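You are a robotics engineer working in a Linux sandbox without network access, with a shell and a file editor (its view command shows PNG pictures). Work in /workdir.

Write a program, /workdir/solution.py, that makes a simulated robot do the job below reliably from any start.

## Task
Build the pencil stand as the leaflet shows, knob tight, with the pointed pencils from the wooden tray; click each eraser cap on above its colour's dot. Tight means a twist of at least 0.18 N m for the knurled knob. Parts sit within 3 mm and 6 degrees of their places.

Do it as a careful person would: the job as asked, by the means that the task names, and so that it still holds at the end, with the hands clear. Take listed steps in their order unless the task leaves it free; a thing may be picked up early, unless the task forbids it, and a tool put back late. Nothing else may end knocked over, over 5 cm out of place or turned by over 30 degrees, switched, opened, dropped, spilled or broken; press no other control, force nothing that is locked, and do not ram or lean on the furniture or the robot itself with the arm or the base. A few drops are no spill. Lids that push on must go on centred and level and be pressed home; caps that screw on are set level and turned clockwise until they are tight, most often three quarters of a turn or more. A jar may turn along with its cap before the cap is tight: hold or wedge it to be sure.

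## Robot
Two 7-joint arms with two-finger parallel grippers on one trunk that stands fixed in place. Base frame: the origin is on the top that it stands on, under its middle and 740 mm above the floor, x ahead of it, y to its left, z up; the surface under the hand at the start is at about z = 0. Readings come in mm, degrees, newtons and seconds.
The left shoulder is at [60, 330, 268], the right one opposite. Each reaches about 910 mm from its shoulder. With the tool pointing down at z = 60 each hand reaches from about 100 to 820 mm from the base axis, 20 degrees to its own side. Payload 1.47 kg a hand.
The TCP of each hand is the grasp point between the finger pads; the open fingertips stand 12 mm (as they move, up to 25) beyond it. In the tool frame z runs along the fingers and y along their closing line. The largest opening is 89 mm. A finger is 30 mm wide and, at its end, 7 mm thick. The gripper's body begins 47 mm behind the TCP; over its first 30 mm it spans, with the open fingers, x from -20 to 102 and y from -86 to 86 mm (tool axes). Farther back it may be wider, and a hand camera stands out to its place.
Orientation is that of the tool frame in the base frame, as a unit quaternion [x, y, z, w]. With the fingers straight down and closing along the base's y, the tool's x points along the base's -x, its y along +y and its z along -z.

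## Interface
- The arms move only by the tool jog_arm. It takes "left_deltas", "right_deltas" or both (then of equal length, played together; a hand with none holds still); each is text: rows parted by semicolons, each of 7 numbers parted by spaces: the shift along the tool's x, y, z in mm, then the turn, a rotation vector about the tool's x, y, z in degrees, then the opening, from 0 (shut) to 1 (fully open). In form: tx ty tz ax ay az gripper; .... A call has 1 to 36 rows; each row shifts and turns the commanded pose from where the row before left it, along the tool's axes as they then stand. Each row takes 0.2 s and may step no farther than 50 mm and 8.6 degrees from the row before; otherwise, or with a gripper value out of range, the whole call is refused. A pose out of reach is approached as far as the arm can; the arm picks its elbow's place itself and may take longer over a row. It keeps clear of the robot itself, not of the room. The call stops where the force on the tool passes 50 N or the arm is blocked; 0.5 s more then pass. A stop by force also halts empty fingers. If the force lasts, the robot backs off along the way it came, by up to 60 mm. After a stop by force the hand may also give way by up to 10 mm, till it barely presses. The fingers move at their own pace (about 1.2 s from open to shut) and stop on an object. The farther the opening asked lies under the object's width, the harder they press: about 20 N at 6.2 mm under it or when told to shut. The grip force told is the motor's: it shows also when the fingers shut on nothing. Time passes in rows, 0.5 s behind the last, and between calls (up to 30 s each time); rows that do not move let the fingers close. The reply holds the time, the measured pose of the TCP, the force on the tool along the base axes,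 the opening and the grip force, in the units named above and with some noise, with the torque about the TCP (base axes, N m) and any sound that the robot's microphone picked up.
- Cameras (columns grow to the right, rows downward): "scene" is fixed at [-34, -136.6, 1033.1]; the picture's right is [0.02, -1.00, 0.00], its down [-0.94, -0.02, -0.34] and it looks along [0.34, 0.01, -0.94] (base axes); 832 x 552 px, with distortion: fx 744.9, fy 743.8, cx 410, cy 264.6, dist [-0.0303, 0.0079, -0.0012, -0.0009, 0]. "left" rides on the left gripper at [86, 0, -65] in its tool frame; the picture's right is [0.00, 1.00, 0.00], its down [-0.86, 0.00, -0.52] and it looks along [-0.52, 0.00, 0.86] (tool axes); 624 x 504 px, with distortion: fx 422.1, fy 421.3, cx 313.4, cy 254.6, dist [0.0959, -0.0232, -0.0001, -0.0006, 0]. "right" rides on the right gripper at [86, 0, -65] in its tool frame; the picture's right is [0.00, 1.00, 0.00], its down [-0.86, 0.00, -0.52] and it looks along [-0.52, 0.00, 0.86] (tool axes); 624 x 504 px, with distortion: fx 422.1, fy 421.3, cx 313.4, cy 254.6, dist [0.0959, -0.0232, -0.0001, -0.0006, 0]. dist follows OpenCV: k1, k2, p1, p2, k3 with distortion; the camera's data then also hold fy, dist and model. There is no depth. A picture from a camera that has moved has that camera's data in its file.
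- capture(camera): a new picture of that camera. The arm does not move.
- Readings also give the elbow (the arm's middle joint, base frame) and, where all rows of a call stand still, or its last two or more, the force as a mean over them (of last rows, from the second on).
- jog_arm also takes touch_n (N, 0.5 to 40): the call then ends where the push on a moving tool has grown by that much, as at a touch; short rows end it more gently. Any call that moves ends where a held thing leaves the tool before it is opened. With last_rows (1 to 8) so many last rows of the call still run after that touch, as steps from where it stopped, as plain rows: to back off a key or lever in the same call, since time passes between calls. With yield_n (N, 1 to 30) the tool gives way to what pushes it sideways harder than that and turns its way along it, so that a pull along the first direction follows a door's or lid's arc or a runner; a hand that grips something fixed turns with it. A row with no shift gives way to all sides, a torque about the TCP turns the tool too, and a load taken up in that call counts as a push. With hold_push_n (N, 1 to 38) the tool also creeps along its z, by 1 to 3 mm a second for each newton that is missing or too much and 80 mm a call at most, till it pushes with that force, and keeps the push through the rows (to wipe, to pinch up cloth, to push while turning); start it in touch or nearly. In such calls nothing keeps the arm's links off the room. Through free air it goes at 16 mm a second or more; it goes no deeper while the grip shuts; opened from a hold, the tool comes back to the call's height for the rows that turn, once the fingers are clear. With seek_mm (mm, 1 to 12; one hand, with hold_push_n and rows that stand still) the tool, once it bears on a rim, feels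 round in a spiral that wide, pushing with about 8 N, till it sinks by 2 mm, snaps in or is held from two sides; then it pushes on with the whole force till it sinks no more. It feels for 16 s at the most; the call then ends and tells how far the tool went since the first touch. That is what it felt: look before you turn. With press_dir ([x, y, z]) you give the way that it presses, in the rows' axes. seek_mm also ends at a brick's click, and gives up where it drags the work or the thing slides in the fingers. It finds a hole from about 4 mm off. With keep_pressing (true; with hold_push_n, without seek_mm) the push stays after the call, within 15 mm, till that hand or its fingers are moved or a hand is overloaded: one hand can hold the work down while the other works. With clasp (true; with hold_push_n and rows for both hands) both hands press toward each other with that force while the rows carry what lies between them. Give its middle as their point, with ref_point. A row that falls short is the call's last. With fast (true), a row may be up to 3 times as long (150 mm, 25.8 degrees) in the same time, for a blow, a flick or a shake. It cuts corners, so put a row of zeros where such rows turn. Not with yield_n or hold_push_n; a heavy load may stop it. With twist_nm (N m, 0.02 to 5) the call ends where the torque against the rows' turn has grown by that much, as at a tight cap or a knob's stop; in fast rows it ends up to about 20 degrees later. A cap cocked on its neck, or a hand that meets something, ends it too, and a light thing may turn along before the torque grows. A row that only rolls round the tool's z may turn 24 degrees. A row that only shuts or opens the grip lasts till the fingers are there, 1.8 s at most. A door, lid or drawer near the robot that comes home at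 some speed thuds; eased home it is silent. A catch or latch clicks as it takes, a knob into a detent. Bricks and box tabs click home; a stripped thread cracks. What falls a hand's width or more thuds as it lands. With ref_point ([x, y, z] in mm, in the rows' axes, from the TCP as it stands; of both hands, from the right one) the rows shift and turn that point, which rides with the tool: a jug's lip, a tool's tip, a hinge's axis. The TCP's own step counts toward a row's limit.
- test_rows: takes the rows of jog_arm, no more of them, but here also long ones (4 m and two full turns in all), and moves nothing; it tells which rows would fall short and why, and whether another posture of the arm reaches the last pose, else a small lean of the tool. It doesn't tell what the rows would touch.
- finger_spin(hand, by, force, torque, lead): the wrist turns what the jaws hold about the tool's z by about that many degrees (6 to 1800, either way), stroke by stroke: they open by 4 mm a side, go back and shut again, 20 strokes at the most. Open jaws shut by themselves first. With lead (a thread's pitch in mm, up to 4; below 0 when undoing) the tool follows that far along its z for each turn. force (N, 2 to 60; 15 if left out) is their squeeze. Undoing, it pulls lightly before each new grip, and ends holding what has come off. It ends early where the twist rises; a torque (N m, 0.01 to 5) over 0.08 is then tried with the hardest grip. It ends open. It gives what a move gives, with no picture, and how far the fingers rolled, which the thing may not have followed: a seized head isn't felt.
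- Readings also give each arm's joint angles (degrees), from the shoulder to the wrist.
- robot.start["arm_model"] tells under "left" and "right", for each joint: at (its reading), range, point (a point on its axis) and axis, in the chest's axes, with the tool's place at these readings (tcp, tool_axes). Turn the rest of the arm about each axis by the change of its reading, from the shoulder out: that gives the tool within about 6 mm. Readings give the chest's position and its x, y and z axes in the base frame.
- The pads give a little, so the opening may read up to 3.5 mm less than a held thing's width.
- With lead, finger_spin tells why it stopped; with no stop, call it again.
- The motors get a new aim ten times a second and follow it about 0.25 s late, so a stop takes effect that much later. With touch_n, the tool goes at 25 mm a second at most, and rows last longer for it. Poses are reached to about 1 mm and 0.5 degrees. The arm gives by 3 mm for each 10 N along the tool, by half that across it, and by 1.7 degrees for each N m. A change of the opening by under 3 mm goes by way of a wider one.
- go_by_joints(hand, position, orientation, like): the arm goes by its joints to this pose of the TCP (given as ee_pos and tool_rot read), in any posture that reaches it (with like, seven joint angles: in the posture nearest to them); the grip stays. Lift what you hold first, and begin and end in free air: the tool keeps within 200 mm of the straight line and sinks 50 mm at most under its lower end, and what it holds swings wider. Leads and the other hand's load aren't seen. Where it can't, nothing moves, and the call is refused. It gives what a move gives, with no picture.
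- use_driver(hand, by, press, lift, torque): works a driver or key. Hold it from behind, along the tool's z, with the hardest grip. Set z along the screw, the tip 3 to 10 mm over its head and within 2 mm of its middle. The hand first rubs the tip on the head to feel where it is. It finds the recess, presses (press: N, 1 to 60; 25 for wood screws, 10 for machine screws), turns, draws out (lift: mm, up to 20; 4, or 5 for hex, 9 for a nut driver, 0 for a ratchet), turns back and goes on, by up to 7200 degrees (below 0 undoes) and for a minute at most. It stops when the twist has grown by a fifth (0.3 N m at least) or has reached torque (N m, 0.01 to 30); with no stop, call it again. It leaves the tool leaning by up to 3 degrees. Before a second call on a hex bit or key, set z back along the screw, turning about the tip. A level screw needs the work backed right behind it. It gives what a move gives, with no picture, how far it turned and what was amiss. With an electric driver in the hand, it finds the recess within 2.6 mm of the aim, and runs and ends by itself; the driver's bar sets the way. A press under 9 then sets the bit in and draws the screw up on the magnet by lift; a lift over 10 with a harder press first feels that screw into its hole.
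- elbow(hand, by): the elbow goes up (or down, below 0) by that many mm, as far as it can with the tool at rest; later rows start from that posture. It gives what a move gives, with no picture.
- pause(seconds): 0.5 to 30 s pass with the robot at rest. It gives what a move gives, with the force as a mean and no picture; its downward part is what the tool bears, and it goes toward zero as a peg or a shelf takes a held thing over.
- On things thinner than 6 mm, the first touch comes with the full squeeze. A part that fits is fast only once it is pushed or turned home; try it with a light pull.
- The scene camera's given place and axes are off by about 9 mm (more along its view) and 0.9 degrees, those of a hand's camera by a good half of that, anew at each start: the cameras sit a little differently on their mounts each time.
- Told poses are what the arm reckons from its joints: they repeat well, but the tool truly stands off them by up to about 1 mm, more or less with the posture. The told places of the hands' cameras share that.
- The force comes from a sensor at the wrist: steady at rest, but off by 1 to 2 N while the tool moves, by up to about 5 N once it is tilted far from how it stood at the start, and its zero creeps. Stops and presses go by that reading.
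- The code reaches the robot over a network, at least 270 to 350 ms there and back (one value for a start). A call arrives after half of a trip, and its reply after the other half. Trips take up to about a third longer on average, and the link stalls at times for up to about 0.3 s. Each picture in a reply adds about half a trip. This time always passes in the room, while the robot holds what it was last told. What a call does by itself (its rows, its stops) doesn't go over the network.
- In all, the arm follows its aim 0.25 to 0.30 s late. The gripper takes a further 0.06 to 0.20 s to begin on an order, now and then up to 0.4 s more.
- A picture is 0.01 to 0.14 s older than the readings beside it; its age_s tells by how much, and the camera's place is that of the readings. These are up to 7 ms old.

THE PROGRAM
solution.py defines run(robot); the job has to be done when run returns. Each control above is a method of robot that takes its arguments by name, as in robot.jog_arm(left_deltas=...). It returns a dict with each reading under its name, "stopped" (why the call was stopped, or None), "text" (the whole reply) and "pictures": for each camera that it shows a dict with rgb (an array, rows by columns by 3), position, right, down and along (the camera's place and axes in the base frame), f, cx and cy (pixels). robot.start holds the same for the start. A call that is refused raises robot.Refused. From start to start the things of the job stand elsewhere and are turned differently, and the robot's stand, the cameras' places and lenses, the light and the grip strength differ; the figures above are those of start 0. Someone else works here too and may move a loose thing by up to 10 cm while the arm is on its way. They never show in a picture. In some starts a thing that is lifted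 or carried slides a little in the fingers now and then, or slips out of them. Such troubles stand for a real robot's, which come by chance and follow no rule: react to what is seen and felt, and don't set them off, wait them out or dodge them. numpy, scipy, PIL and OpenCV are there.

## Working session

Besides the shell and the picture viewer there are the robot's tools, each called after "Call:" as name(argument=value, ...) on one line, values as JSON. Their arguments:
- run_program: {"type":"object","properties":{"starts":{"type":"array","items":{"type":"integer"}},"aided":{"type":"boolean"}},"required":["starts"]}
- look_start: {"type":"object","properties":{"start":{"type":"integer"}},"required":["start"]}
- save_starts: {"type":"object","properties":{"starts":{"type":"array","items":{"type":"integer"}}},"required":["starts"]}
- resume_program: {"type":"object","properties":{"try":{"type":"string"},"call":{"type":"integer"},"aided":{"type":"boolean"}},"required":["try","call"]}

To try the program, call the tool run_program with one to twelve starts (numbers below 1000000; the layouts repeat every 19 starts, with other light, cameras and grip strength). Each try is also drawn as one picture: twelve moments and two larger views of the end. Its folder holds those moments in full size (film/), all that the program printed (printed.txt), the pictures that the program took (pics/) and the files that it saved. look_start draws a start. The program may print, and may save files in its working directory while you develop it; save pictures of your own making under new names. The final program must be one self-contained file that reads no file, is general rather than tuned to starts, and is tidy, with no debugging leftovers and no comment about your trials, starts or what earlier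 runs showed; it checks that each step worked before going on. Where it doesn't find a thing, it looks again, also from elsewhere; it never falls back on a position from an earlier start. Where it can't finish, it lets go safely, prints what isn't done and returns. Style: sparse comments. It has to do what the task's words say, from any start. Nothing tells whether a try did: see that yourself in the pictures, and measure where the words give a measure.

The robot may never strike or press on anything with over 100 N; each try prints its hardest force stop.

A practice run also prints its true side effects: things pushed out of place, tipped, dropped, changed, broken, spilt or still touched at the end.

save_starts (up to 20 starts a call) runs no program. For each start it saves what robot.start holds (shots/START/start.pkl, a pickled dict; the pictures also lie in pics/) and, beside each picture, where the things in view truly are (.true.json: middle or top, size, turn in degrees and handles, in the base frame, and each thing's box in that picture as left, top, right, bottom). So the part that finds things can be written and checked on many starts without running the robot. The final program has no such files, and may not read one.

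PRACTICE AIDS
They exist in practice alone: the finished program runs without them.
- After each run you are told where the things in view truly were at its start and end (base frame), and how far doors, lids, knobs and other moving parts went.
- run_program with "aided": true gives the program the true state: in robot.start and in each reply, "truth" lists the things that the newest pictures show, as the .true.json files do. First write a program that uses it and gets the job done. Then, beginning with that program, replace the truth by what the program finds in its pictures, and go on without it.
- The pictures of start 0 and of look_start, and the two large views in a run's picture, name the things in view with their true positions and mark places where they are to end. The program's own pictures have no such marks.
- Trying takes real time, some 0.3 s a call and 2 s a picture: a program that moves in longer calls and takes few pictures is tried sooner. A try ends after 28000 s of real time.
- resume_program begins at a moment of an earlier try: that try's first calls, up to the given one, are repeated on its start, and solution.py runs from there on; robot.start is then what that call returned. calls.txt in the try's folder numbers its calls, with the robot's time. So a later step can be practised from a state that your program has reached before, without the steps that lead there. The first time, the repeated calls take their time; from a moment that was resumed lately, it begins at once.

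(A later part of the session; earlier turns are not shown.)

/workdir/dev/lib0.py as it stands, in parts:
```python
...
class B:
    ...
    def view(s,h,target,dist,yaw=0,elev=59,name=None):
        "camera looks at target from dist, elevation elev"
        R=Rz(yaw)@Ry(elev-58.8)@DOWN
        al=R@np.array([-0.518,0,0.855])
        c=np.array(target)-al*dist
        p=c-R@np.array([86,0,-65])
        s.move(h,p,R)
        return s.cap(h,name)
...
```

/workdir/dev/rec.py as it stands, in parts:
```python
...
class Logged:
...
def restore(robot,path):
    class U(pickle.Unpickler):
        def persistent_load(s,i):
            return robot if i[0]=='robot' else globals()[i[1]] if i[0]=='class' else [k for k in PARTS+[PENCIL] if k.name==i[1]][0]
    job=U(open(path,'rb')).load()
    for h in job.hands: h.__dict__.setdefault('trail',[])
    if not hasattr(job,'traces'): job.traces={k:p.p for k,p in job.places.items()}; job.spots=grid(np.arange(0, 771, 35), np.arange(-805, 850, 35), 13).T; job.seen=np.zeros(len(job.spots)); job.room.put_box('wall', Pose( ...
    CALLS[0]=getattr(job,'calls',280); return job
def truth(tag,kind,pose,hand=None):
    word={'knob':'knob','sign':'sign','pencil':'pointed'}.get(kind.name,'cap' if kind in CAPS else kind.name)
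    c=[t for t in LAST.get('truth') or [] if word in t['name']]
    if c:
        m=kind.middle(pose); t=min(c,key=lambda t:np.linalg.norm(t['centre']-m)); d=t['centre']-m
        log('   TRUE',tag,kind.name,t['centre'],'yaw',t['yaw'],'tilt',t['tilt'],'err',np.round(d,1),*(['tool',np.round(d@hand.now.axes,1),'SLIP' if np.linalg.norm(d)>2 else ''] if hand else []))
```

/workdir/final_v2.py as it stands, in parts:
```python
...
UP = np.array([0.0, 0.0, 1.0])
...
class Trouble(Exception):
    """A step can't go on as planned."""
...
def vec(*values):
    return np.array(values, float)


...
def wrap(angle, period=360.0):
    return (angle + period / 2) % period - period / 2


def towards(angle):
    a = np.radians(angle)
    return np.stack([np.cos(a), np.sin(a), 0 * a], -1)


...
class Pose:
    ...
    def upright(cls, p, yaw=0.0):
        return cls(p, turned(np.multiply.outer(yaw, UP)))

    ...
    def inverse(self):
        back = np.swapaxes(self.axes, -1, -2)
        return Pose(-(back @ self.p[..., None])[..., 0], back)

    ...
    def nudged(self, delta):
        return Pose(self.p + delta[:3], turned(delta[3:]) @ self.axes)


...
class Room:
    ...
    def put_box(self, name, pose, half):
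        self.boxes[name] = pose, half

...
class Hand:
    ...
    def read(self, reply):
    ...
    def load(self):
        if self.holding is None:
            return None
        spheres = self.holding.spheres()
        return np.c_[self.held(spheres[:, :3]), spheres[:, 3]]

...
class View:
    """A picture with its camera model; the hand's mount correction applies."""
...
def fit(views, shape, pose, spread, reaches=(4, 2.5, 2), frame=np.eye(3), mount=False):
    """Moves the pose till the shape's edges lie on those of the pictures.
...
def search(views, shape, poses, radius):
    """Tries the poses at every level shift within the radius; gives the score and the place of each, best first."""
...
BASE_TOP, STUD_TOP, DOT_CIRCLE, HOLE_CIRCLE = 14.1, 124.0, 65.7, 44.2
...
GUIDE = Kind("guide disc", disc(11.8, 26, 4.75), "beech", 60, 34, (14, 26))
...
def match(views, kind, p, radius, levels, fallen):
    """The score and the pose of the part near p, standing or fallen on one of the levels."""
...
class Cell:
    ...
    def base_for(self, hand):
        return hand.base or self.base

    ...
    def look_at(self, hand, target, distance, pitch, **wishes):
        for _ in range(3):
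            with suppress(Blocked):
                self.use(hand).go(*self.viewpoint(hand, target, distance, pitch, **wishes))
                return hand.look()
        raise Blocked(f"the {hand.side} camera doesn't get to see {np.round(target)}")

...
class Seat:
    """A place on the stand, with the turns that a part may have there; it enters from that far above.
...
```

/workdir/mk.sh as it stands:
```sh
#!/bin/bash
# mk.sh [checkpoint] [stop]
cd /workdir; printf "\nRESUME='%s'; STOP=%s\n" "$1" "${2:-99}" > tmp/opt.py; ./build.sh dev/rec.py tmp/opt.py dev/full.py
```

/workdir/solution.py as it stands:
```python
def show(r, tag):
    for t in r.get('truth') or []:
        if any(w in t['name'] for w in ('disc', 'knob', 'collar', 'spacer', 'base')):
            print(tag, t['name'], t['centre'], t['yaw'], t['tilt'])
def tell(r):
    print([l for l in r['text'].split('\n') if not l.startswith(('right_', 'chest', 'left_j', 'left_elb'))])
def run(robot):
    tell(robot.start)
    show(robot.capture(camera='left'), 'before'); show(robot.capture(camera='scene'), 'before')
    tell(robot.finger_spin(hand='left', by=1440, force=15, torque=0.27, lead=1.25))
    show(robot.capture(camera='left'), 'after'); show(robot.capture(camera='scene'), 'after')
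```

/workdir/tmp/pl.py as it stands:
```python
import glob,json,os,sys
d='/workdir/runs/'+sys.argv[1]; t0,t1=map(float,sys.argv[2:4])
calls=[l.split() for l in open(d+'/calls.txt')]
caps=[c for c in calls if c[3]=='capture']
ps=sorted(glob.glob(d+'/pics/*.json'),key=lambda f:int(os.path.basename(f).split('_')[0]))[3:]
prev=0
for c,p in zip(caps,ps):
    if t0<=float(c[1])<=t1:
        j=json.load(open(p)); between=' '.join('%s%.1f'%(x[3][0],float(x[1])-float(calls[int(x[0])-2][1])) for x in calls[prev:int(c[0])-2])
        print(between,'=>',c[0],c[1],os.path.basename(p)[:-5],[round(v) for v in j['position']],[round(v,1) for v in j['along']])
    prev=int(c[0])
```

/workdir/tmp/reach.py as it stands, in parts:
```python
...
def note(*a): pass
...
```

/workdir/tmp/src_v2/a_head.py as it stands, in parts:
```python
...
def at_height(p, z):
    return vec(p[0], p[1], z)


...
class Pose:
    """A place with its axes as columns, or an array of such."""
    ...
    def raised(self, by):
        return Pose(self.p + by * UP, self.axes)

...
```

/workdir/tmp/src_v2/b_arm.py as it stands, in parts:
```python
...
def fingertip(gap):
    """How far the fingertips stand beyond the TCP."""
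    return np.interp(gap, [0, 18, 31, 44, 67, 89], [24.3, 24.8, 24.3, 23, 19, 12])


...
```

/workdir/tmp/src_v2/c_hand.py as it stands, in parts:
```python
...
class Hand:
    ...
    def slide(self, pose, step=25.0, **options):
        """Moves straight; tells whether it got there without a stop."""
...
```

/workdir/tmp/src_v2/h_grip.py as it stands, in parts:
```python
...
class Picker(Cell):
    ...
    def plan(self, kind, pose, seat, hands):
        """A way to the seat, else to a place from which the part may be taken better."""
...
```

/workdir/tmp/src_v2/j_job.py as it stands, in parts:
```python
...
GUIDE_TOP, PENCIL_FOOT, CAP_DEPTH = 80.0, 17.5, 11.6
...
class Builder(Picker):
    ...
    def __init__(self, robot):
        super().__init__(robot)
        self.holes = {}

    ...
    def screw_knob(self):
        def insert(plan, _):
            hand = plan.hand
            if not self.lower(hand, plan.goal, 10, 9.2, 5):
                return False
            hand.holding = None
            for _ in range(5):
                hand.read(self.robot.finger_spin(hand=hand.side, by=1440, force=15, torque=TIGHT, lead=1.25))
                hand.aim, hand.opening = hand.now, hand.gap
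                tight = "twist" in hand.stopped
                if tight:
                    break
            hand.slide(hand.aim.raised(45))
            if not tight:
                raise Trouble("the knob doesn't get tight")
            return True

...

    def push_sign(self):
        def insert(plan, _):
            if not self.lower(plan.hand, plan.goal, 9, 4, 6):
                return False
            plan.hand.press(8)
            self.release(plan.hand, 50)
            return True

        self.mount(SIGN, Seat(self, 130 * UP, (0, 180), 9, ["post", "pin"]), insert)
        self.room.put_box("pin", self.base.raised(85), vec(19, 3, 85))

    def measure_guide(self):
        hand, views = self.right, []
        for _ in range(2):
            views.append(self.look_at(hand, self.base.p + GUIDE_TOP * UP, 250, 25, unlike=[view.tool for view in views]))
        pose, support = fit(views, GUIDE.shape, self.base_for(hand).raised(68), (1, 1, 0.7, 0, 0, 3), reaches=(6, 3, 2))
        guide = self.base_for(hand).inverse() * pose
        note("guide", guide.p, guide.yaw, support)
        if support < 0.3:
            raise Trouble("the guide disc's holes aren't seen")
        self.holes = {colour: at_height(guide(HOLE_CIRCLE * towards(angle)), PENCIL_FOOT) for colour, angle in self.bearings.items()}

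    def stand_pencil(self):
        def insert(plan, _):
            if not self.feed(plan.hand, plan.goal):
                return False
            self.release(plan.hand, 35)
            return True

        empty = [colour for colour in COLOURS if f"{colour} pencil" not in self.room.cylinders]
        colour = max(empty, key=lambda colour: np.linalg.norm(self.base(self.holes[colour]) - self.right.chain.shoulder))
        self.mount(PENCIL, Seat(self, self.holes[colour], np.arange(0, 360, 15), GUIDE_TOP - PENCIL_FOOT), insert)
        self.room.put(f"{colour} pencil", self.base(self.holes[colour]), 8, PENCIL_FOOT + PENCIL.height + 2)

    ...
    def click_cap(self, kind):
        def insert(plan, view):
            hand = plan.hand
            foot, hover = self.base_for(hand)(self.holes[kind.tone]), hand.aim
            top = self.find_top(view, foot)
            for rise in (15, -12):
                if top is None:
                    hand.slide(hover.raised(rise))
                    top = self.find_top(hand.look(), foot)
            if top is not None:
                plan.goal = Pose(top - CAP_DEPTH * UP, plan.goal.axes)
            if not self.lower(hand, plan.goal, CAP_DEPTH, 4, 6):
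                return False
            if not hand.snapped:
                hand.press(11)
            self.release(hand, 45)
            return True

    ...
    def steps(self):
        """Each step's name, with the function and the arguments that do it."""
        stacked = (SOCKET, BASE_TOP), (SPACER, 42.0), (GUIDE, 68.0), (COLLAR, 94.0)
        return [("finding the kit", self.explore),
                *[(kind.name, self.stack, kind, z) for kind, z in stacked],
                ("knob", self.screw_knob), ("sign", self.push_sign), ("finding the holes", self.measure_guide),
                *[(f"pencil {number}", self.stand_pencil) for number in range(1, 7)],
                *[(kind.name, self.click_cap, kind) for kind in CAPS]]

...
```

```bash
cd /workdir && cp final_v2.py solution.py && python3 - <<'E'
import glob,re
for f in sorted(glob.glob('runs/0[24]*_start*/log.txt')):
    L=open(f).read().split('\n')
    k=[i for i,l in enumerate(L) if 'finger_spin{' in l]
    if not k or not re.match(r'runs/0(2[5-7]|40)',f): continue
    prev=[l for l in L[:k[0]] if '->' in l][-1]
    g=[l for l in L if '# guide' in l]
    pos=lambda l: eval(re.search(r'-> (\[[^\]]*\])',l)[1])
    p0=pos(prev)
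    low=[l for l in L[:k[0]] if '# lowered' in l][-1]
    print(f[5:-8],p0[2],re.search(r'\] \[(.*?)\]',low)[1].split()[-1],[(round(pos(L[i])[0]-p0[0],1),round(pos(L[i])[1]-p0[1],1),pos(L[i])[2],re.search(r'rolled: ([\d.-]+)',L[i])[1]) for i in k], g[0][9:] if g else '')
E
```

```text
026_start21 148.5 7.28 [(0.0, 0.6, 145.2, '1100.0'), (0.0, -0.2, 142.1, '900.0'), (-0.5, 0.0, 141.0, '161.0')]  [ 0.21  0.06 67.29] -0.0 0.8
026_start22 148.6 7.11 [(-0.5, 0.4, 144.1, '1100.0'), (-0.4, 0.7, 140.9, '900.0'), (-0.5, 0.6, 139.7, '132.0')]  [ 0.32  0.35 67.47] -0.04 0.76
026_start25 148.1 7.15 [(-0.1, -0.3, 143.4, '1100.0'), (0.1, -0.2, 139.5, '900.0'), (0.3, -0.1, 138.9, '134.0')]  [ 0.39  0.24 67.37] 0.38 0.76
026_start29 148.8 7.2 [(-0.3, 0.1, 145.9, '1060.0'), (-0.1, 0.0, 142.1, '930.0'), (-0.2, -0.3, 140.7, '183.0')]  [ 0.16  0.54 67.35] 0.37 0.76
026_start35 147.9 6.8 [(0.1, -0.7, 144.3, '1090.0'), (-0.4, 0.3, 142.3, '900.0'), (0.5, -0.5, 141.9, '133.0')]  [-0.22  0.11 67.33] -0.02 0.73
026_start39 148.0 6.82 [(0.0, 0.1, 144.3, '1090.0'), (0.1, 0.4, 141.0, '900.0'), (0.1, 0.2, 140.6, '205.0')]  [ 0.03  0.52 67.11] 0.98 0.78
026_start43 148.1 6.79 [(-0.8, 0.5, 144.7, '1060.0'), (-0.5, 0.5, 142.4, '900.0'), (-0.3, 0.1, 141.2, '205.0')]  [-0.09  0.4  67.47] 0.05 0.78
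026_start46 148.6 7.13 [(0.1, -0.2, 143.8, '1060.0'), (0.0, -0.1, 139.2, '930.0'), (0.0, -0.5, 138.5, '183.0')]  [ 0.09  0.07 67.17] 0.19 0.73
026_start49 148.6 7.26 [(-0.9, 0.9, 145.1, '1120.0'), (-0.6, 1.1, 142.6, '890.0'), (0.2, 1.0, 142.2, '133.0')]  [ 0.45  0.18 67.06] 0.38 0.73
026_start55 148.4 7.16 [(-0.3, -0.9, 145.0, '1070.0'), (-0.1, -0.3, 141.9, '930.0'), (0.1, 0.0, 140.7, '153.0')]  [ 0.19 -0.14 67.54] 0.13 0.76
027_start40 148.4 7.03 [(0.2, -0.4, 144.8, '1100.0'), (0.7, -0.1, 141.9, '900.0'), (0.2, 0.2, 141.4, '133.0')]  [ 0.49 -0.24 67.93] 0.43 0.79
027_start57 148.3 7.18 [(-0.1, -0.3, 144.6, '1100.0'), (0.1, -0.3, 140.3, '900.0'), (-0.4, -0.4, 139.7, '183.0')]  [-0.3   0.02 67.45] 0.38 0.77
027_start58 148.6 7.67 [(0.4, 0.1, 144.1, '1090.0'), (1.1, 0.3, 140.9, '900.0'), (0.2, 0.3, 139.3, '183.0')]  [ 0.23  0.12 67.25] -0.06 0.76
027_start60 148.5 7.31 [(-0.4, -0.1, 145.2, '1100.0'), (0.1, -0.2, 141.3, '900.0'), (-0.6, 0.1, 140.6, '132.0')]  [ 0.09  0.3  67.41] 0.16 0.73
027_start61 149.1 7.31 [(-0.2, -0.6, 144.8, '1060.0'), (0.2, -1.1, 142.7, '930.0'), (0.2, 0.1, 142.5, '182.0')]  [-0.14 -0.02 67.54] 0.19 0.79
027_start62 148.2 6.81 [(-0.3, -0.3, 143.7, '1060.0'), (-0.2, 0.0, 141.9, '900.0'), (-0.4, 0.6, 140.9, '211.0')]  [-0.21  0.4  67.59] 0.2 0.79
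027_start64 148.2 6.74 [(0.2, 0.1, 143.5, '1090.0'), (-0.5, 0.3, 139.8, '900.0'), (-0.3, 0.3, 139.6, '183.0')]  [-0.58  0.19 67.26] 0.02 0.75
027_start65 147.8 7.09 [(0.3, -0.3, 144.0, '1060.0'), (0.4, -0.3, 141.9, '930.0'), (0.5, 0.5, 141.5, '182.0')]  [ 0.08 -0.15 67.7 ] 0.26 0.77
027_start66 147.8 6.92 [(-0.2, -0.2, 143.6, '1100.0'), (-0.1, -0.4, 140.7, '900.0'), (-0.6, 0.0, 139.8, '133.0')]  [-0.03  0.55 67.34] -0.37 0.78
027_start69 148.4 6.89 [(0.0, 0.2, 145.2, '1100.0'), (-0.6, 1.0, 141.6, '900.0'), (-0.2, 0.6, 141.1, '154.0')]  [ 0.09  0.37 67.08] 0.15 0.74
027_start70 148.1 7.17 [(-0.9, 1.0, 144.4, '1100.0'), (-0.4, 0.6, 140.6, '900.0'), (-1.0, 1.0, 140.0, '132.0')]  [ 0.17  0.23 67.19] -0.29 0.71
027_start71 148.2 6.79 [(0.1, 0.2, 144.7, '1120.0'), (-0.3, 0.3, 141.5, '890.0'), (-0.4, 0.4, 140.6, '156.0')]  [-0.1   0.22 67.47] -0.22 0.71
040_start106 148.0 6.61 [(0.5, 0.5, 144.2, '1090.0'), (0.0, 0.2, 141.8, '880.0'), (0.5, -0.5, 141.1, '207.0')]  [ 0.34  0.44 67.21] -0.15 0.77
040_start140 147.4 6.26 [(0.8, 0.4, 142.9, '1090.0'), (0.4, 0.2, 139.7, '900.0'), (0.4, 0.3, 138.8, '183.0')]  [-0.31 -0.06 67.8 ] -0.17 0.76
040_start141 148.6 7.03 [(0.6, -0.1, 145.0, '1060.0'), (0.1, 0.0, 142.3, '900.0'), (0.0, -0.2, 141.5, '213.0')]  [ 0.09  0.64 67.7 ] -0.07 0.75
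040_start142 148.6 7.05 [(0.0, -0.4, 145.2, '1100.0'), (0.0, -0.1, 141.6, '900.0'), (-0.2, -0.3, 140.4, '182.0')]  [ 0.2   0.3  67.33] -0.11 0.72
040_start143 148.3 7.36 [(0.0, 0.3, 144.6, '1060.0'), (-0.3, 0.6, 142.2, '930.0'), (-0.3, 1.0, 141.6, '183.0')]  [-0.33  0.18 67.39] 0.02 0.74
040_start145 148.5 6.98 [(-0.6, -0.1, 145.1, '1100.0'), (-0.4, 0.2, 140.7, '900.0'), (-0.7, 0.4, 139.8, '159.0')]  [ 0.1  -0.07 67.26] 0.03 0.76
040_start146 148.9 6.97 [(0.1, 0.0, 145.2, '1100.0'), (0.1, 0.0, 142.9, '900.0'), (0.1, -0.1, 141.9, '158.0')]  [ 0.42  0.39 67.83] -0.02 0.71
040_start147 147.8 6.38 [(0.9, 0.8, 145.2, '1120.0'), (1.0, 0.4, 142.4, '900.0'), (0.7, 0.5, 142.0, '128.0')]  [-0.13  0.28 67.77] 0.14 0.75
040_start148 148.2 7.12 [(-0.4, -0.6, 145.1, '1060.0'), (-0.1, -0.5, 140.9, '900.0'), (-0.1, -0.7, 141.0, '205.0')]  [ 0.44  0.25 67.56] -0.09 0.76
040_start149 147.4 7.12 [(0.5, -0.7, 143.3, '1090.0'), (0.7, -1.0, 141.0, '900.0'), (0.5, -0.5, 140.6, '195.0')]  [-0.01  0.39 67.41] 0.51 0.75
040_start150 147.8 6.98 [(-0.1, -0.4, 143.2, '1050.0'), (0.2, 0.0, 139.4, '900.0'), (0.0, 0.0, 138.1, '231.0')]  [ 0.32  0.42 67.59] -0.29 0.72
040_start151 148.3 7.17 [(0.3, 0.0, 145.0, '1040.0'), (-0.3, 0.2, 141.5, '910.0'), (-0.3, -0.2, 139.8, '303.0')]  [ 0.07  0.18 67.49] 0.17 0.72
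```

```bash
cd /workdir && python3 - <<'E'
p='src/j_job.py'; s=open(p).read()
s=s.replace('''                if tight:
                    break
            hand.slide(hand.aim.raised(45))''','''                if tight:
                    break
                # The fingers must stay above the collar, or they drag the guide disc round with it.
                hand.slide(Pose(at_height(hand.aim.p, plan.goal.p[2] + 7.5 + fingertip(KNOB.width)), hand.aim.axes))
            hand.slide(hand.aim.raised(45))''')
open(p,'w').write(s)
E
python3 tmp/pl.py 041_start19000 100 1000 | cut -c1-150
```

```text
g2.4 g2.9 => 63 106.9 080_right [450, 35, 169] [-0.5, -0.5, -0.6]
g2.5 => 66 111.0 084_right [288, 23, 288] [0.1, -0.4, -0.9]
g2.4 => 69 115.0 087_right [175, -95, 200] [0.6, 0.0, -0.8]
g6.0 g1.7 => 73 124.3 092_right [236, -286, 393] [0.2, -0.2, -1.0]
g32.1 g1.9 => 77 159.9 097_right [136, -16, 202] [0.6, 0.3, -0.7]
j2.3 g2.4 g2.4 => 82 168.6 103_right [338, 165, 105] [-0.5, -0.8, -0.4]
j1.6 j3.2 j1.9 j1.5 => 88 178.4 110_right [338, 165, 104] [-0.5, -0.8, -0.4]
g2.7 g1.3 => 92 184.0 114_right [373, 2, 196] [-0.5, -0.8, -0.4]
j2.1 j1.1 j8.1 j1.9 j1.7 j2.0 => 100 202.6 124_right [373, 2, 185] [-0.5, -0.8, -0.4]
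g2.6 g2.8 g2.1 g2.2 g2.6 g2.0 => 108 218.5 133_left [515, 419, 156] [0.0, -0.7, -0.7]
j3.4 g2.4 => 112 225.9 138_left [600, 289, 162] [-0.5, 0.0, -0.9]
j1.6 j3.1 j1.8 j1.5 => 118 235.5 145_left [600, 288, 162] [-0.5, 0.0, -0.9]
g2.5 g2.1 => 122 241.8 149_left [365, -168, 254] [-0.3, 0.4, -0.9]
j2.1 j1.1 j7.3 j1.4 j1.7 => 129 257.2 157_left [366, -169, 243] [-0.3, 0.4, -0.9]
g3.5 g2.9 g2.0 j2.9 g3.0 g2.8 g2.9 => 138 278.9 167_right [431, 123, 202] [-0.6, 0.3, -0.7]
j3.1 g2.2 => 142 285.9 172_right [344, 271, 159] [-0.4, -0.4, -0.9]
j1.5 j3.0 j1.9 j1.4 => 148 295.4 178_right [344, 270, 160] [-0.4, -0.4, -0.9]
g2.4 => 151 299.5 182_right [378, -35, 252] [-0.4, -0.4, -0.9]
j1.2 j1.1 j5.3 j1.5 j1.5 => 158 311.7 189_right [378, -34, 241] [-0.4, -0.4, -0.9]
j2.4 g2.4 => 162 318.1 194_right [573, -119, 153] [-0.5, 0.5, -0.7]
j2.4 g1.2 g2.1 g2.1 => 168 327.6 200_right [503, 55, 151] [-0.1, -0.5, -0.9]
j1.5 j2.7 j1.7 j1.5 => 174 336.6 207_right [502, 55, 150] [-0.1, -0.5, -0.9]
g1.8 g1.8 => 178 341.8 211_right [379, -35, 242] [-0.4, -0.4, -0.9]
j1.3 j1.1 j3.4 j1.7 j1.3 => 185 352.2 219_right [379, -34, 231] [-0.4, -0.4, -0.9]
j2.5 g2.4 => 189 358.7 223_right [301, 271, 156] [0.5, -0.5, -0.7]
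j2.2 g2.4 => 193 364.9 227_right [434, 255, 149] [-0.3, -0.4, -0.9]
j1.5 j2.8 j1.9 j1.5 => 199 374.2 234_right [434, 254, 149] [-0.3, -0.4, -0.9]
g3.2 => 202 379.1 237_right [379, -33, 241] [-0.4, -0.4, -0.9]
j1.2 j1.1 j1.9 f67.0 f64.6 f35.3 j1.3 => 211 553.1 249_right [402, -85, 252] [-0.5, -0.1, -0.9]
g2.6 g2.9 j2.1 g2.1 g2.8 g2.0 g2.1 => 220 571.4 258_left [25, 110, 167] [0.5, 0.5, -0.7]
j2.7 g2.2 => 224 578.0 262_left [202, 135, 134] [-0.6, 0.5, -0.6]
j2.4 j3.9 j1.9 j1.4 => 230 589.3 269_left [202, 134, 134] [-0.6, 0.5, -0.6]
g2.9 g1.9 => 234 595.7 273_left [322, -204, 241] [-0.0, 0.8, -0.6]
j1.4 j1.1 j2.6 j2.0 j2.0 j1.5 => 242 608.0 281_left [321, -204, 252] [-0.0, 0.8, -0.6]
g3.1 g2.9 g3.1 g2.9 g2.8 g1.9 => 250 626.4 290_right [410, -150, 305] [-0.4, 0.2, -0.9]
g3.5 => 253 631.5 293_right [291, -198, 305] [0.1, 0.4, -0.9]
j5.6 g2.2 => 257 640.9 297_right [259, -521, 286] [0.1, 0.2, -1.0]
j2.6 g3.2 => 261 648.4 302_right [472, -501, 117] [-0.9, 0.2, -0.4]
j1.5 j2.0 j2.0 j1.4 => 267 657.0 308_right [472, -501, 117] [-0.9, 0.2, -0.4]
g2.7 g2.6 => 271 664.0 312_right [378, -78, 403] [-0.4, 0.1, -0.9]
j1.2 j1.1 j3.4 j1.1 j8.0 j4.0 j1.5 j1.2 => 281 687.2 323_right [378, -79, 350] [-0.4, 0.1, -0.9]
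j3.4 g2.5 => 285 694.8 327_right [306, -269, 286] [0.0, -0.2, -1.0]
j2.8 g3.4 => 289 702.7 331_right [502, -377, 117] [-0.9, 0.2, -0.4]
j1.4 j2.1 j1.9 j1.5 => 295 711.3 337_right [501, -378, 116] [-0.9, 0.2, -0.4]
g4.0 g2.3 g1.3 g1.2 => 301 721.7 344_right [309, -27, 403] [0.1, -0.4, -0.9]
j1.2 j1.1 j3.5 j1.2 j8.2 j4.0 j1.7 j1.3 => 311 745.6 354_right [309, -27, 348] [0.1, -0.4, -0.9]
j3.8 g1.4 g2.8 => 316 755.4 360_right [282, -325, 286] [0.1, 0.2, -1.0]
j3.2 g2.5 g2.5 => 321 765.2 365_right [517, -315, 117] [-0.9, 0.2, -0.4]
j1.7 j2.1 j1.9 j1.5 => 327 774.1 371_right [516, -314, 116] [-0.9, 0.2, -0.4]
g4.6 g2.0 => 331 782.4 375_right [379, -129, 403] [-0.4, 0.2, -0.9]
j1.2 j1.1 j3.4 j1.1 j8.1 j4.1 j1.7 j1.3 => 341 806.0 386_right [380, -129, 349] [-0.3, 0.2, -0.9]
g3.1 g2.8 g2.8 j3.3 g2.4 g2.1 g2.1 => 350 826.2 395_left [102, 20, 256] [0.2, 0.1, -1.0]
g2.7 => 353 830.5 398_left [93, 114, 248] [0.2, -0.2, -0.9]
g4.1 => 356 836.3 401_left [154, -78, 424] [0.3, -0.2, -0.9]
g4.0 g3.3 g2.9 j3.1 g3.0 g3.0 => 364 857.2 410_right [329, -178, 287] [0.0, -0.2, -1.0]
j3.1 g3.2 => 368 865.3 414_right [521, -283, 118] [-0.9, 0.2, -0.4]
j1.7 j2.0 j1.9 j2.3 => 374 875.1 420_right [521, -284, 117] [-0.9, 0.2, -0.4]
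g3.5 g1.9 => 378 882.2 424_right [265, -52, 404] [0.2, -0.4, -0.9]
j1.4 j1.1 j1.8 j1.1 j1.1 j1.8 j1.1 j1.1 j5.9 j1.7 j1.2 => 391 903.1 438_right [262, -48, 352] [0.2, -0.3, -0.9]
j4.7 g1.5 g2.2 => 396 913.1 443_right [302, -430, 286] [0.0, 0.2, -1.0]
j3.0 g3.1 => 400 920.9 447_right [494, -408, 117] [-0.9, 0.2, -0.4]
j1.5 j2.1 j1.8 j1.5 => 406 929.4 453_right [495, -408, 118] [-0.9, 0.2, -0.4]
g2.1 g2.2 g2.2 => 411 937.5 459_right [331, -160, 402] [-0.2, 0.4, -0.9]
j1.3 j1.0 j3.3 j1.1 j8.1 j4.1 j1.5 j1.3 => 421 960.9 469_right [330, -162, 350] [-0.2, 0.3, -0.9]
j3.4 g2.1 => 425 968.0 473_right [280, -364, 286] [0.0, -0.2, -1.0]
j2.8 g2.3 g2.3 => 430 977.1 478_right [483, -470, 117] [-0.9, 0.2, -0.4]
j2.3 j2.1 j1.9 j1.4 => 436 986.4 485_right [482, -472, 117] [-0.9, 0.2, -0.4]
g2.1 g2.1 g2.0 => 441 994.2 490_right [257, -105, 403] [0.4, -0.2, -0.9]
```

```bash
cd /workdir && cat > solution.py <<'E'
def run(robot):
    for camera in ('scene', 'right', 'left'):
        for t in robot.capture(camera=camera).get('truth') or []:
            if any(w in t['name'] for w in ('disc', 'foot')) or 'pencil' in t['name'] and t['centre'][2] > 60:
                print(camera, t['name'], t['centre'], t['yaw'], t['tilt'])
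E
python3 - <<'E'
import cv2,numpy as np
d='/workdir/runs/041_start19000/pics/'
ims=[cv2.imread(d+n+'.png') for n in ('386_right','395_left','401_left','410_right','420_right','424_right')]
ims=[cv2.resize((255*(i/255.)**0.7).astype(np.uint8),None,fx=.8,fy=.8,interpolation=cv2.INTER_AREA) for i in ims]
cv2.imwrite('/workdir/tmp/a.png',np.vstack([np.hstack(ims[:3]),np.hstack(ims[3:])]))
E
```

```text
(no output)
```

Call:
resume_program(try="041_start19000", call=378, aided=true)

```text
start 19000: the program ran to its end; ended at 884 s after 3 calls; force stops 0; side effects: ps pencil0 is still touched; picture: runs/045_start19000/film.png
truly, at the start (base frame, mm): socket disc middle [285.0, 70.0, 14.0], turned -90.0 degrees; brass spacer middle [513.0, 287.0, 13.0], turned 114.0 degrees; guide disc middle [285.0, 210.0, 13.0], turned -90.0 degrees; top collar middle [482.0, -28.0, 10.0], turned -11.0 degrees; pointed pencil middle [325.0, -241.0, 35.0], turned 168.0 degrees; pointed pencil middle [320.0, -272.0, 35.0], turned -12.0 degrees; pointed pencil middle [306.0, -335.0, 35.0], turned 168.0 degrees; pointed pencil middle [298.0, -366.0, 35.0], turned 168.0 degrees; pointed pencil middle [286.0, -429.0, 34.0], turned -12.0 degrees; pointed pencil middle [275.0, -459.0, 35.0], turned 168.0 degrees; knurled knob middle [394.0, 180.0, 13.0], turned 48.0 degrees; eraser cap middle [528.0, 176.0, 13.0], turned 4.0 degrees; eraser cap middle [479.0, 80.0, 23.0], turned 52.0 degrees; eraser cap middle [388.0, 272.0, 13.0], turned 38.0 degrees; eraser cap middle [365.0, 24.0, 13.0], turned 30.0 degrees; blunt pencil middle [308.0, -302.0, 35.0], turned -12.0 degrees
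truly, at the end (base frame, mm): socket disc middle [319.0, -95.0, 28.0], turned -88.0 degrees; brass spacer middle [319.0, -96.0, 55.0], turned 56.0 degrees; guide disc middle [319.0, -95.0, 81.0], turned -88.0 degrees; top collar middle [320.0, -95.0, 104.0], turned -39.0 degrees; pointed pencil middle [281.0, -77.0, 202.0], turned -60.0 degrees; pointed pencil middle [359.0, -116.0, 113.0], turned 150.0 degrees; pointed pencil middle [318.0, -50.0, 113.0], turned -76.0 degrees; pointed pencil middle [298.0, -366.0, 35.0], turned 153.0 degrees; pointed pencil middle [286.0, -429.0, 34.0], turned -12.0 degrees; pointed pencil middle [355.0, -71.0, 113.0], turned 165.0 degrees; knurled knob middle [319.0, -95.0, 126.0], turned 7.0 degrees; small sign middle [319.0, -95.0, 150.0], turned -90.0 degrees; eraser cap middle [528.0, 176.0, 13.0], turned 4.0 degrees; eraser cap middle [479.0, 80.0, 23.0], turned 52.0 degrees; eraser cap middle [388.0, 272.0, 13.0], turned 38.0 degrees; eraser cap middle [365.0, 24.0, 13.0], turned 30.0 degrees
scene socket disc [319.0, -95.0, 28.0] -88.0 0
scene guide disc [319.0, -95.0, 81.0] -88.0 0
scene pointed pencil [281.0, -77.0, 202.0] -60.0 2
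scene pointed pencil [359.0, -116.0, 113.0] 150.0 1
scene pointed pencil [318.0, -50.0, 113.0] -76.0 1
scene pointed pencil [355.0, -71.0, 113.0] 165.0 1
right socket disc [319.0, -95.0, 28.0] -88.0 0
right guide disc [319.0, -95.0, 81.0] -88.0 0
right pointed pencil [281.0, -77.0, 202.0] -60.0 2
right pointed pencil [359.0, -116.0, 113.0] 150.0 1
right pointed pencil [318.0, -50.0, 113.0] -76.0 1
right pointed pencil [355.0, -71.0, 113.0] 165.0 1
left socket disc [319.0, -95.0, 28.0] -88.0 0
left guide disc [319.0, -95.0, 81.0] -88.0 0
left pointed pencil [281.0, -77.0, 202.0] -60.0 2
left pointed pencil [359.0, -116.0, 113.0] 150.0 1
left pointed pencil [318.0, -50.0, 113.0] -76.0 1
left pointed pencil [355.0, -71.0, 113.0] 165.0 1
```

View /workdir/tmp/a.png

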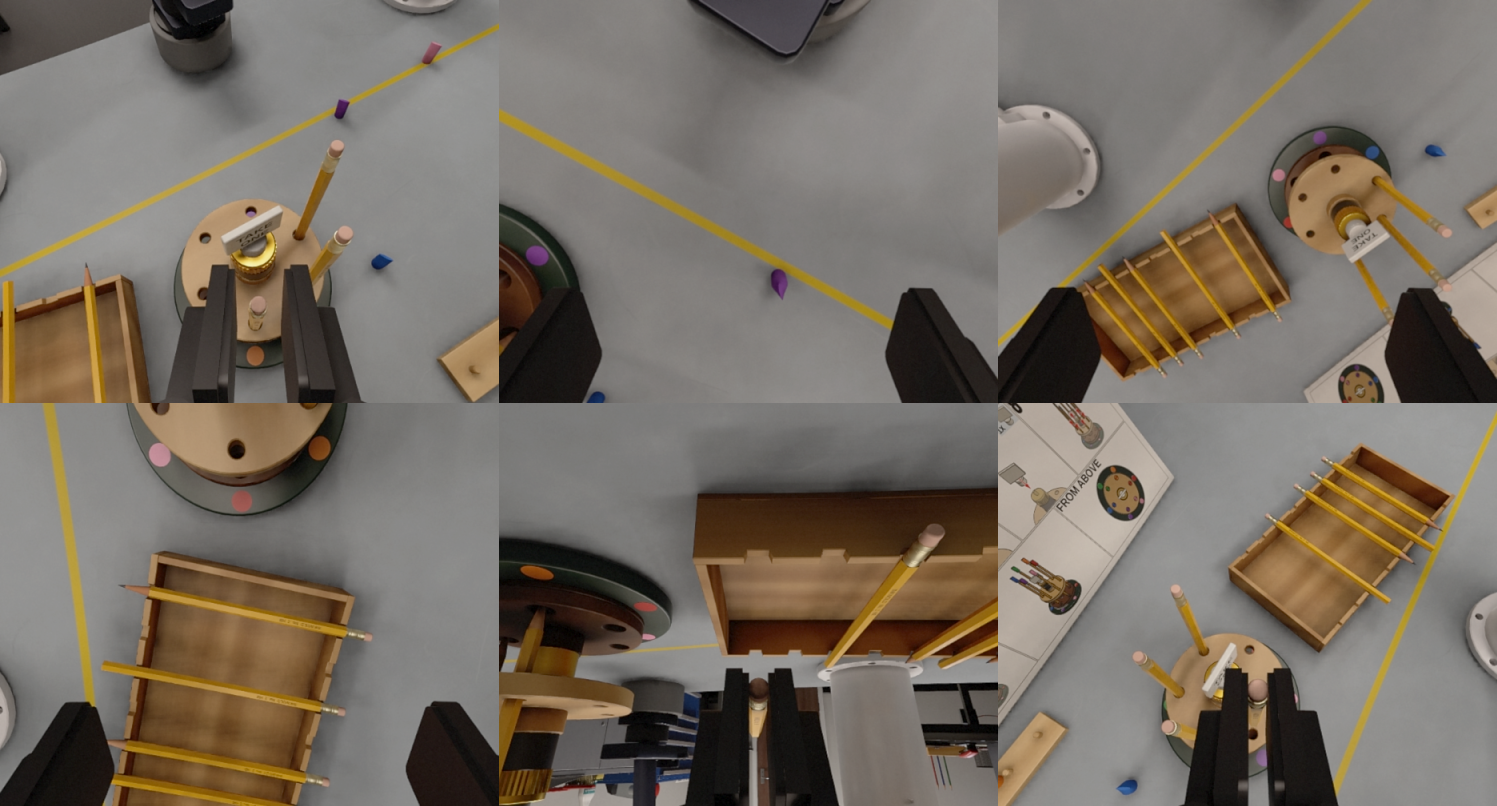

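Call:
resume_program(try="041_start19000", call=205, aided=true)

```text
start 19000: the program ran to its end; ended at 385 s after 3 calls; force stops 0; side effects: ps knob is still touched; picture: runs/046_start19000/film.png
truly, at the start (base frame, mm): socket disc middle [285.0, 70.0, 14.0], turned -90.0 degrees; brass spacer middle [513.0, 287.0, 13.0], turned 114.0 degrees; guide disc middle [285.0, 210.0, 13.0], turned -90.0 degrees; top collar middle [482.0, -28.0, 10.0], turned -11.0 degrees; pointed pencil middle [325.0, -241.0, 35.0], turned 168.0 degrees; pointed pencil middle [320.0, -272.0, 35.0], turned -12.0 degrees; pointed pencil middle [306.0, -335.0, 35.0], turned 168.0 degrees; pointed pencil middle [298.0, -366.0, 35.0], turned 168.0 degrees; pointed pencil middle [286.0, -429.0, 34.0], turned -12.0 degrees; pointed pencil middle [275.0, -459.0, 35.0], turned 168.0 degrees; knurled knob middle [394.0, 180.0, 13.0], turned 48.0 degrees; eraser cap middle [528.0, 176.0, 13.0], turned 4.0 degrees; eraser cap middle [479.0, 80.0, 23.0], turned 52.0 degrees; eraser cap middle [388.0, 272.0, 13.0], turned 38.0 degrees; eraser cap middle [365.0, 24.0, 13.0], turned 30.0 degrees; blunt pencil middle [308.0, -302.0, 35.0], turned -12.0 degrees
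truly, at the end (base frame, mm): socket disc middle [320.0, -95.0, 28.0], turned -90.0 degrees; brass spacer middle [320.0, -95.0, 55.0], turned 54.0 degrees; guide disc middle [320.0, -95.0, 81.0], turned -90.0 degrees; top collar middle [321.0, -95.0, 104.0], turned -41.0 degrees; pointed pencil middle [325.0, -241.0, 35.0], turned 168.0 degrees; pointed pencil middle [320.0, -272.0, 35.0], turned -12.0 degrees; pointed pencil middle [306.0, -335.0, 35.0], turned 168.0 degrees; pointed pencil middle [298.0, -366.0, 35.0], turned 168.0 degrees; pointed pencil middle [286.0, -429.0, 34.0], turned -12.0 degrees; pointed pencil middle [275.0, -459.0, 35.0], turned 168.0 degrees; knurled knob middle [320.0, -95.0, 134.0], turned 33.0 degrees; eraser cap middle [528.0, 176.0, 13.0], turned 4.0 degrees; eraser cap middle [479.0, 80.0, 23.0], turned 52.0 degrees; eraser cap middle [388.0, 272.0, 13.0], turned 38.0 degrees; eraser cap middle [194.0, 101.0, 13.0], turned -139.0 degrees; pencil stand foot middle [320.0, -95.0, 62.0], turned -90.0 degrees
scene socket disc [320.0, -95.0, 28.0] -90.0 0
scene guide disc [320.0, -95.0, 81.0] -90.0 0
scene pencil stand foot [320.0, -95.0, 62.0] -90.0 0
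right socket disc [320.0, -95.0, 28.0] -90.0 0
right guide disc [320.0, -95.0, 81.0] -90.0 0
right pencil stand foot [320.0, -95.0, 62.0] -90.0 0
left socket disc [320.0, -95.0, 28.0] -90.0 0
left guide disc [320.0, -95.0, 81.0] -90.0 0
left pencil stand foot [320.0, -95.0, 62.0] -90.0 0
```

Call:
resume_program(try="041_start19000", call=100, aided=true)

```text
start 19000: the program ran to its end; ended at 204 s after 3 calls; force stops 0; side effects: none; picture: runs/047_start19000/film.png
truly, at the start (base frame, mm): socket disc middle [285.0, 70.0, 14.0], turned -90.0 degrees; brass spacer middle [513.0, 287.0, 13.0], turned 114.0 degrees; guide disc middle [285.0, 210.0, 13.0], turned -90.0 degrees; top collar middle [482.0, -28.0, 10.0], turned -11.0 degrees; pointed pencil middle [325.0, -241.0, 35.0], turned 168.0 degrees; pointed pencil middle [320.0, -272.0, 35.0], turned -12.0 degrees; pointed pencil middle [306.0, -335.0, 35.0], turned 168.0 degrees; pointed pencil middle [298.0, -366.0, 35.0], turned 168.0 degrees; pointed pencil middle [286.0, -429.0, 34.0], turned -12.0 degrees; pointed pencil middle [275.0, -459.0, 35.0], turned 168.0 degrees; knurled knob middle [394.0, 180.0, 13.0], turned 48.0 degrees; eraser cap middle [528.0, 176.0, 13.0], turned 4.0 degrees; eraser cap middle [479.0, 80.0, 23.0], turned 52.0 degrees; eraser cap middle [388.0, 272.0, 13.0], turned 38.0 degrees; eraser cap middle [365.0, 24.0, 13.0], turned 30.0 degrees; blunt pencil middle [308.0, -302.0, 35.0], turned -12.0 degrees
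truly, at the end (base frame, mm): socket disc middle [320.0, -95.0, 28.0], turned -90.0 degrees; brass spacer middle [513.0, 287.0, 13.0], turned 114.0 degrees; guide disc middle [285.0, 210.0, 13.0], turned -90.0 degrees; top collar middle [482.0, -28.0, 10.0], turned -11.0 degrees; pointed pencil middle [325.0, -241.0, 35.0], turned 168.0 degrees; pointed pencil middle [320.0, -272.0, 35.0], turned -12.0 degrees; pointed pencil middle [306.0, -335.0, 35.0], turned 168.0 degrees; pointed pencil middle [298.0, -366.0, 35.0], turned 168.0 degrees; pointed pencil middle [286.0, -429.0, 34.0], turned -12.0 degrees; pointed pencil middle [275.0, -459.0, 35.0], turned 168.0 degrees; knurled knob middle [394.0, 180.0, 13.0], turned 48.0 degrees; eraser cap middle [528.0, 176.0, 13.0], turned 4.0 degrees; eraser cap middle [479.0, 80.0, 23.0], turned 52.0 degrees; eraser cap middle [388.0, 272.0, 13.0], turned 38.0 degrees; eraser cap middle [365.0, 24.0, 13.0], turned 30.0 degrees; eraser cap middle [194.0, 101.0, 13.0], turned -139.0 degrees
scene socket disc [320.0, -95.0, 28.0] -90.0 0
scene guide disc [285.0, 210.0, 13.0] -90.0 0
scene pencil stand foot [320.0, -95.0, 62.0] -90.0 0
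right socket disc [320.0, -95.0, 28.0] -90.0 0
right guide disc [285.0, 210.0, 13.0] -90.0 0
right pencil stand foot [320.0, -95.0, 62.0] -90.0 0
left socket disc [320.0, -95.0, 28.0] -90.0 0
left guide disc [285.0, 210.0, 13.0] -90.0 0
```

```bash
cd /workdir && cp final_v2.py solution.py && python3 - <<'E'
p='src/j_job.py'; s=open(p).read()
a=s.index('    def push_sign(self):'); b=s.index('    def measure_guide(self):'); c=s.index('    def stand_pencil(self):')
sign=s[a:b].replace('''Seat(self, 130 * UP, (0, 180), 9, ["post", "pin"])''','''Seat(self, at_height(self.guide.p, 130), self.guide.yaw + vec(0, 180), 9, ["post", "pin"])''')
sign=sign.replace('''self.room.put_box("pin", self.base.raised(85), vec(19, 3, 85))''','''self.room.put_box("pin", self.base * self.guide.raised(17), vec(19, 3, 85))''')
guide='''    def measure_guide(self):
        """The stand may have turned along with the knob, so what follows goes by the guide disc's holes."""
        hand, views = self.right, []
        for _ in range(2):
            views.append(self.look_at(hand, self.base.p + GUIDE_TOP * UP, 250, 25, unlike=[view.tool for view in views]))
        turns = [self.base_for(hand) * Pose.upright(68 * UP, yaw) for yaw in range(-28, 30, 2)]
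        for _, near in search(views, GUIDE.shape, turns, 8)[:1]:
            pose, support = fit(views, GUIDE.shape, near, (1.5, 1.5, 0.7, 0, 0, 3), reaches=(6, 3, 2))
            self.guide = self.base_for(hand).inverse() * pose
            note("guide", self.guide.p, self.guide.yaw, support); truth("", GUIDE, pose)
            if support > 0.3:
                return
        raise Trouble("the guide disc's holes aren't seen")

    def socket(self, colour):
        """Where the point of the pencil at that colour's dot belongs, in the frame of the stand's base."""
        return at_height(self.guide(HOLE_CIRCLE * towards(self.bearings[colour])), PENCIL_FOOT)

'''
s=s[:a]+guide+sign+s[c:]
s=s.replace('self.holes[colour]','self.socket(colour)').replace('self.holes[kind.tone]','self.socket(kind.tone)').replace('self.holes = {}','self.guide = None')
s=s.replace('''("knob", self.screw_knob), ("sign", self.push_sign), ("finding the holes", self.measure_guide),''','''("knob", self.screw_knob), ("finding the holes", self.measure_guide), ("sign", self.push_sign),''')
open(p,'w').write(s)
E
grep -n "holes\|socket(" src/j_job.py; ./mk.sh "" 99; cd tmp && cat > guide_test.py <<'E'
import glob,time
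exec(open('/workdir/solution.py').read())
def log(*a): pass
rng=np.random.default_rng(0)
for d in sorted(glob.glob('/workdir/runs/040_start*')):
    job=restore(Logged.__new__(Logged),f'{d}/cp_8.pkl'); hand=job.right
    views=[]
    for f in sorted(glob.glob(d+'/v_*'))[:]:
        v=pickle.load(open(f,'rb')) if 'look_at' in f else None
        if v and job.calls-8<=v['call']<=job.calls and v['side']=='right':
            hand.now=Pose(v['tcp'],v['tool']); hand.gap=v['gap']; views.append(View(v['pic'],hand))
    views=views[-2:]; out=[]
    old,_=fit(views,GUIDE.shape,hand.base.raised(68),(1,1,.7,0,0,3),reaches=(6,3,2))
    for k in range(3):
        base=hand.base.nudged(np.r_[rng.uniform(-5,5,2),0,0,0,rng.uniform(-20,20)]*(k>0)); t=time.time()
        turns=[base*Pose.upright(68*UP,yaw) for yaw in range(-28,30,2)]
        res=search(views,GUIDE.shape,turns,8)
        pose,support=fit(views,GUIDE.shape,res[0][1],(1.5,1.5,.7,0,0,3),reaches=(6,3,2))
        out.append('%s %.2f s%.2f/%.2f %.1fs'%((pose.p-old.p)[:2].round(2),wrap(pose.yaw-old.yaw),support,res[0][0],time.time()-t))
    print(d[-8:],len(views),' | '.join(out))
E
python3 guide_test.py
```

```text
163:        """The stand may have turned along with the knob, so what follows goes by the guide disc's holes."""
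174:        raise Trouble("the guide disc's holes aren't seen")
176:    def socket(self, colour):
199:        colour = max(empty, key=lambda colour: np.linalg.norm(self.base(self.socket(colour)) - self.right.chain.shoulder))
200:        self.mount(PENCIL, Seat(self, self.socket(colour), np.arange(0, 360, 15), GUIDE_TOP - PENCIL_FOOT), insert)
201:        self.room.put(f"{colour} pencil", self.base(self.socket(colour)), 8, PENCIL_FOOT + PENCIL.height + 2)
206:        foot = self.base_for(hand)(self.socket(colour))
221:            foot, hover = self.base_for(hand)(self.socket(kind.tone)), hand.aim
237:        place, spins = self.socket(kind.tone) + UP * (PENCIL.height - CAP_DEPTH), np.arange(0, 360, 15)
246:                ("knob", self.screw_knob), ("finding the holes", self.measure_guide), ("sign", self.push_sign),
start106 2 [0. 0.] 0.00 s0.77/0.66 0.2s | [0.01 0.  ] 0.00 s0.77/0.63 0.2s | [0. 0.] 0.00 s0.76/0.66 0.2s
start140 2 [-0.  0.] 0.00 s0.77/0.66 0.2s | [ 0. -0.] 0.00 s0.78/0.66 0.2s | [ 0. -0.] 0.00 s0.76/0.67 0.2s
start141 2 [ 0. -0.] -0.00 s0.75/0.67 0.2s | [0. 0.] -0.00 s0.76/0.67 0.2s | [ 0. -0.] 0.00 s0.75/0.67 0.2s
start142 2 [0. 0.] -0.01 s0.72/0.62 0.2s | [0. 0.] -0.00 s0.72/0.63 0.2s | [0. 0.] -0.00 s0.72/0.61 0.2s
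start143 2 [ 0. -0.] -0.01 s0.74/0.65 0.2s | [ 0. -0.] -0.00 s0.74/0.61 0.2s | [ 0. -0.] -0.00 s0.75/0.63 0.2s
start145 2 [0. 0.] 0.00 s0.76/0.62 0.2s | [0. 0.] -0.00 s0.76/0.62 0.2s | [ 0. -0.] 0.00 s0.76/0.61 0.2s
start146 2 [ 0. -0.] 0.00 s0.71/0.64 0.2s | [ 0. -0.] 0.00 s0.71/0.64 0.2s | [0. 0.] 0.00 s0.71/0.65 0.2s
start147 2 [-0.  0.] -0.00 s0.75/0.63 0.2s | [-0.  0.] -0.00 s0.76/0.64 0.2s | [-0.  0.] 0.00 s0.76/0.61 0.2s
start148 2 [-0.  0.] -0.00 s0.75/0.62 0.2s | [ 0. -0.] -0.00 s0.76/0.63 0.2s | [ 0.   -0.01] 0.01 s0.76/0.64 0.2s
start149 2 [-0. -0.] 0.00 s0.74/0.67 0.2s | [-0. -0.] 0.00 s0.74/0.66 0.2s | [-0. -0.] 0.00 s0.74/0.64 0.2s
start150 2 [-0. -0.] 0.01 s0.71/0.65 0.2s | [ 0.   -0.01] 0.00 s0.71/0.64 0.2s | [-0. -0.] -0.00 s0.71/0.65 0.2s
start151 2 [ 0. -0.] -0.00 s0.72/0.63 0.2s | [0.01 0.  ] -0.01 s0.72/0.65 0.2s | [-0.  0.] -0.00 s0.72/0.64 0.2s
```

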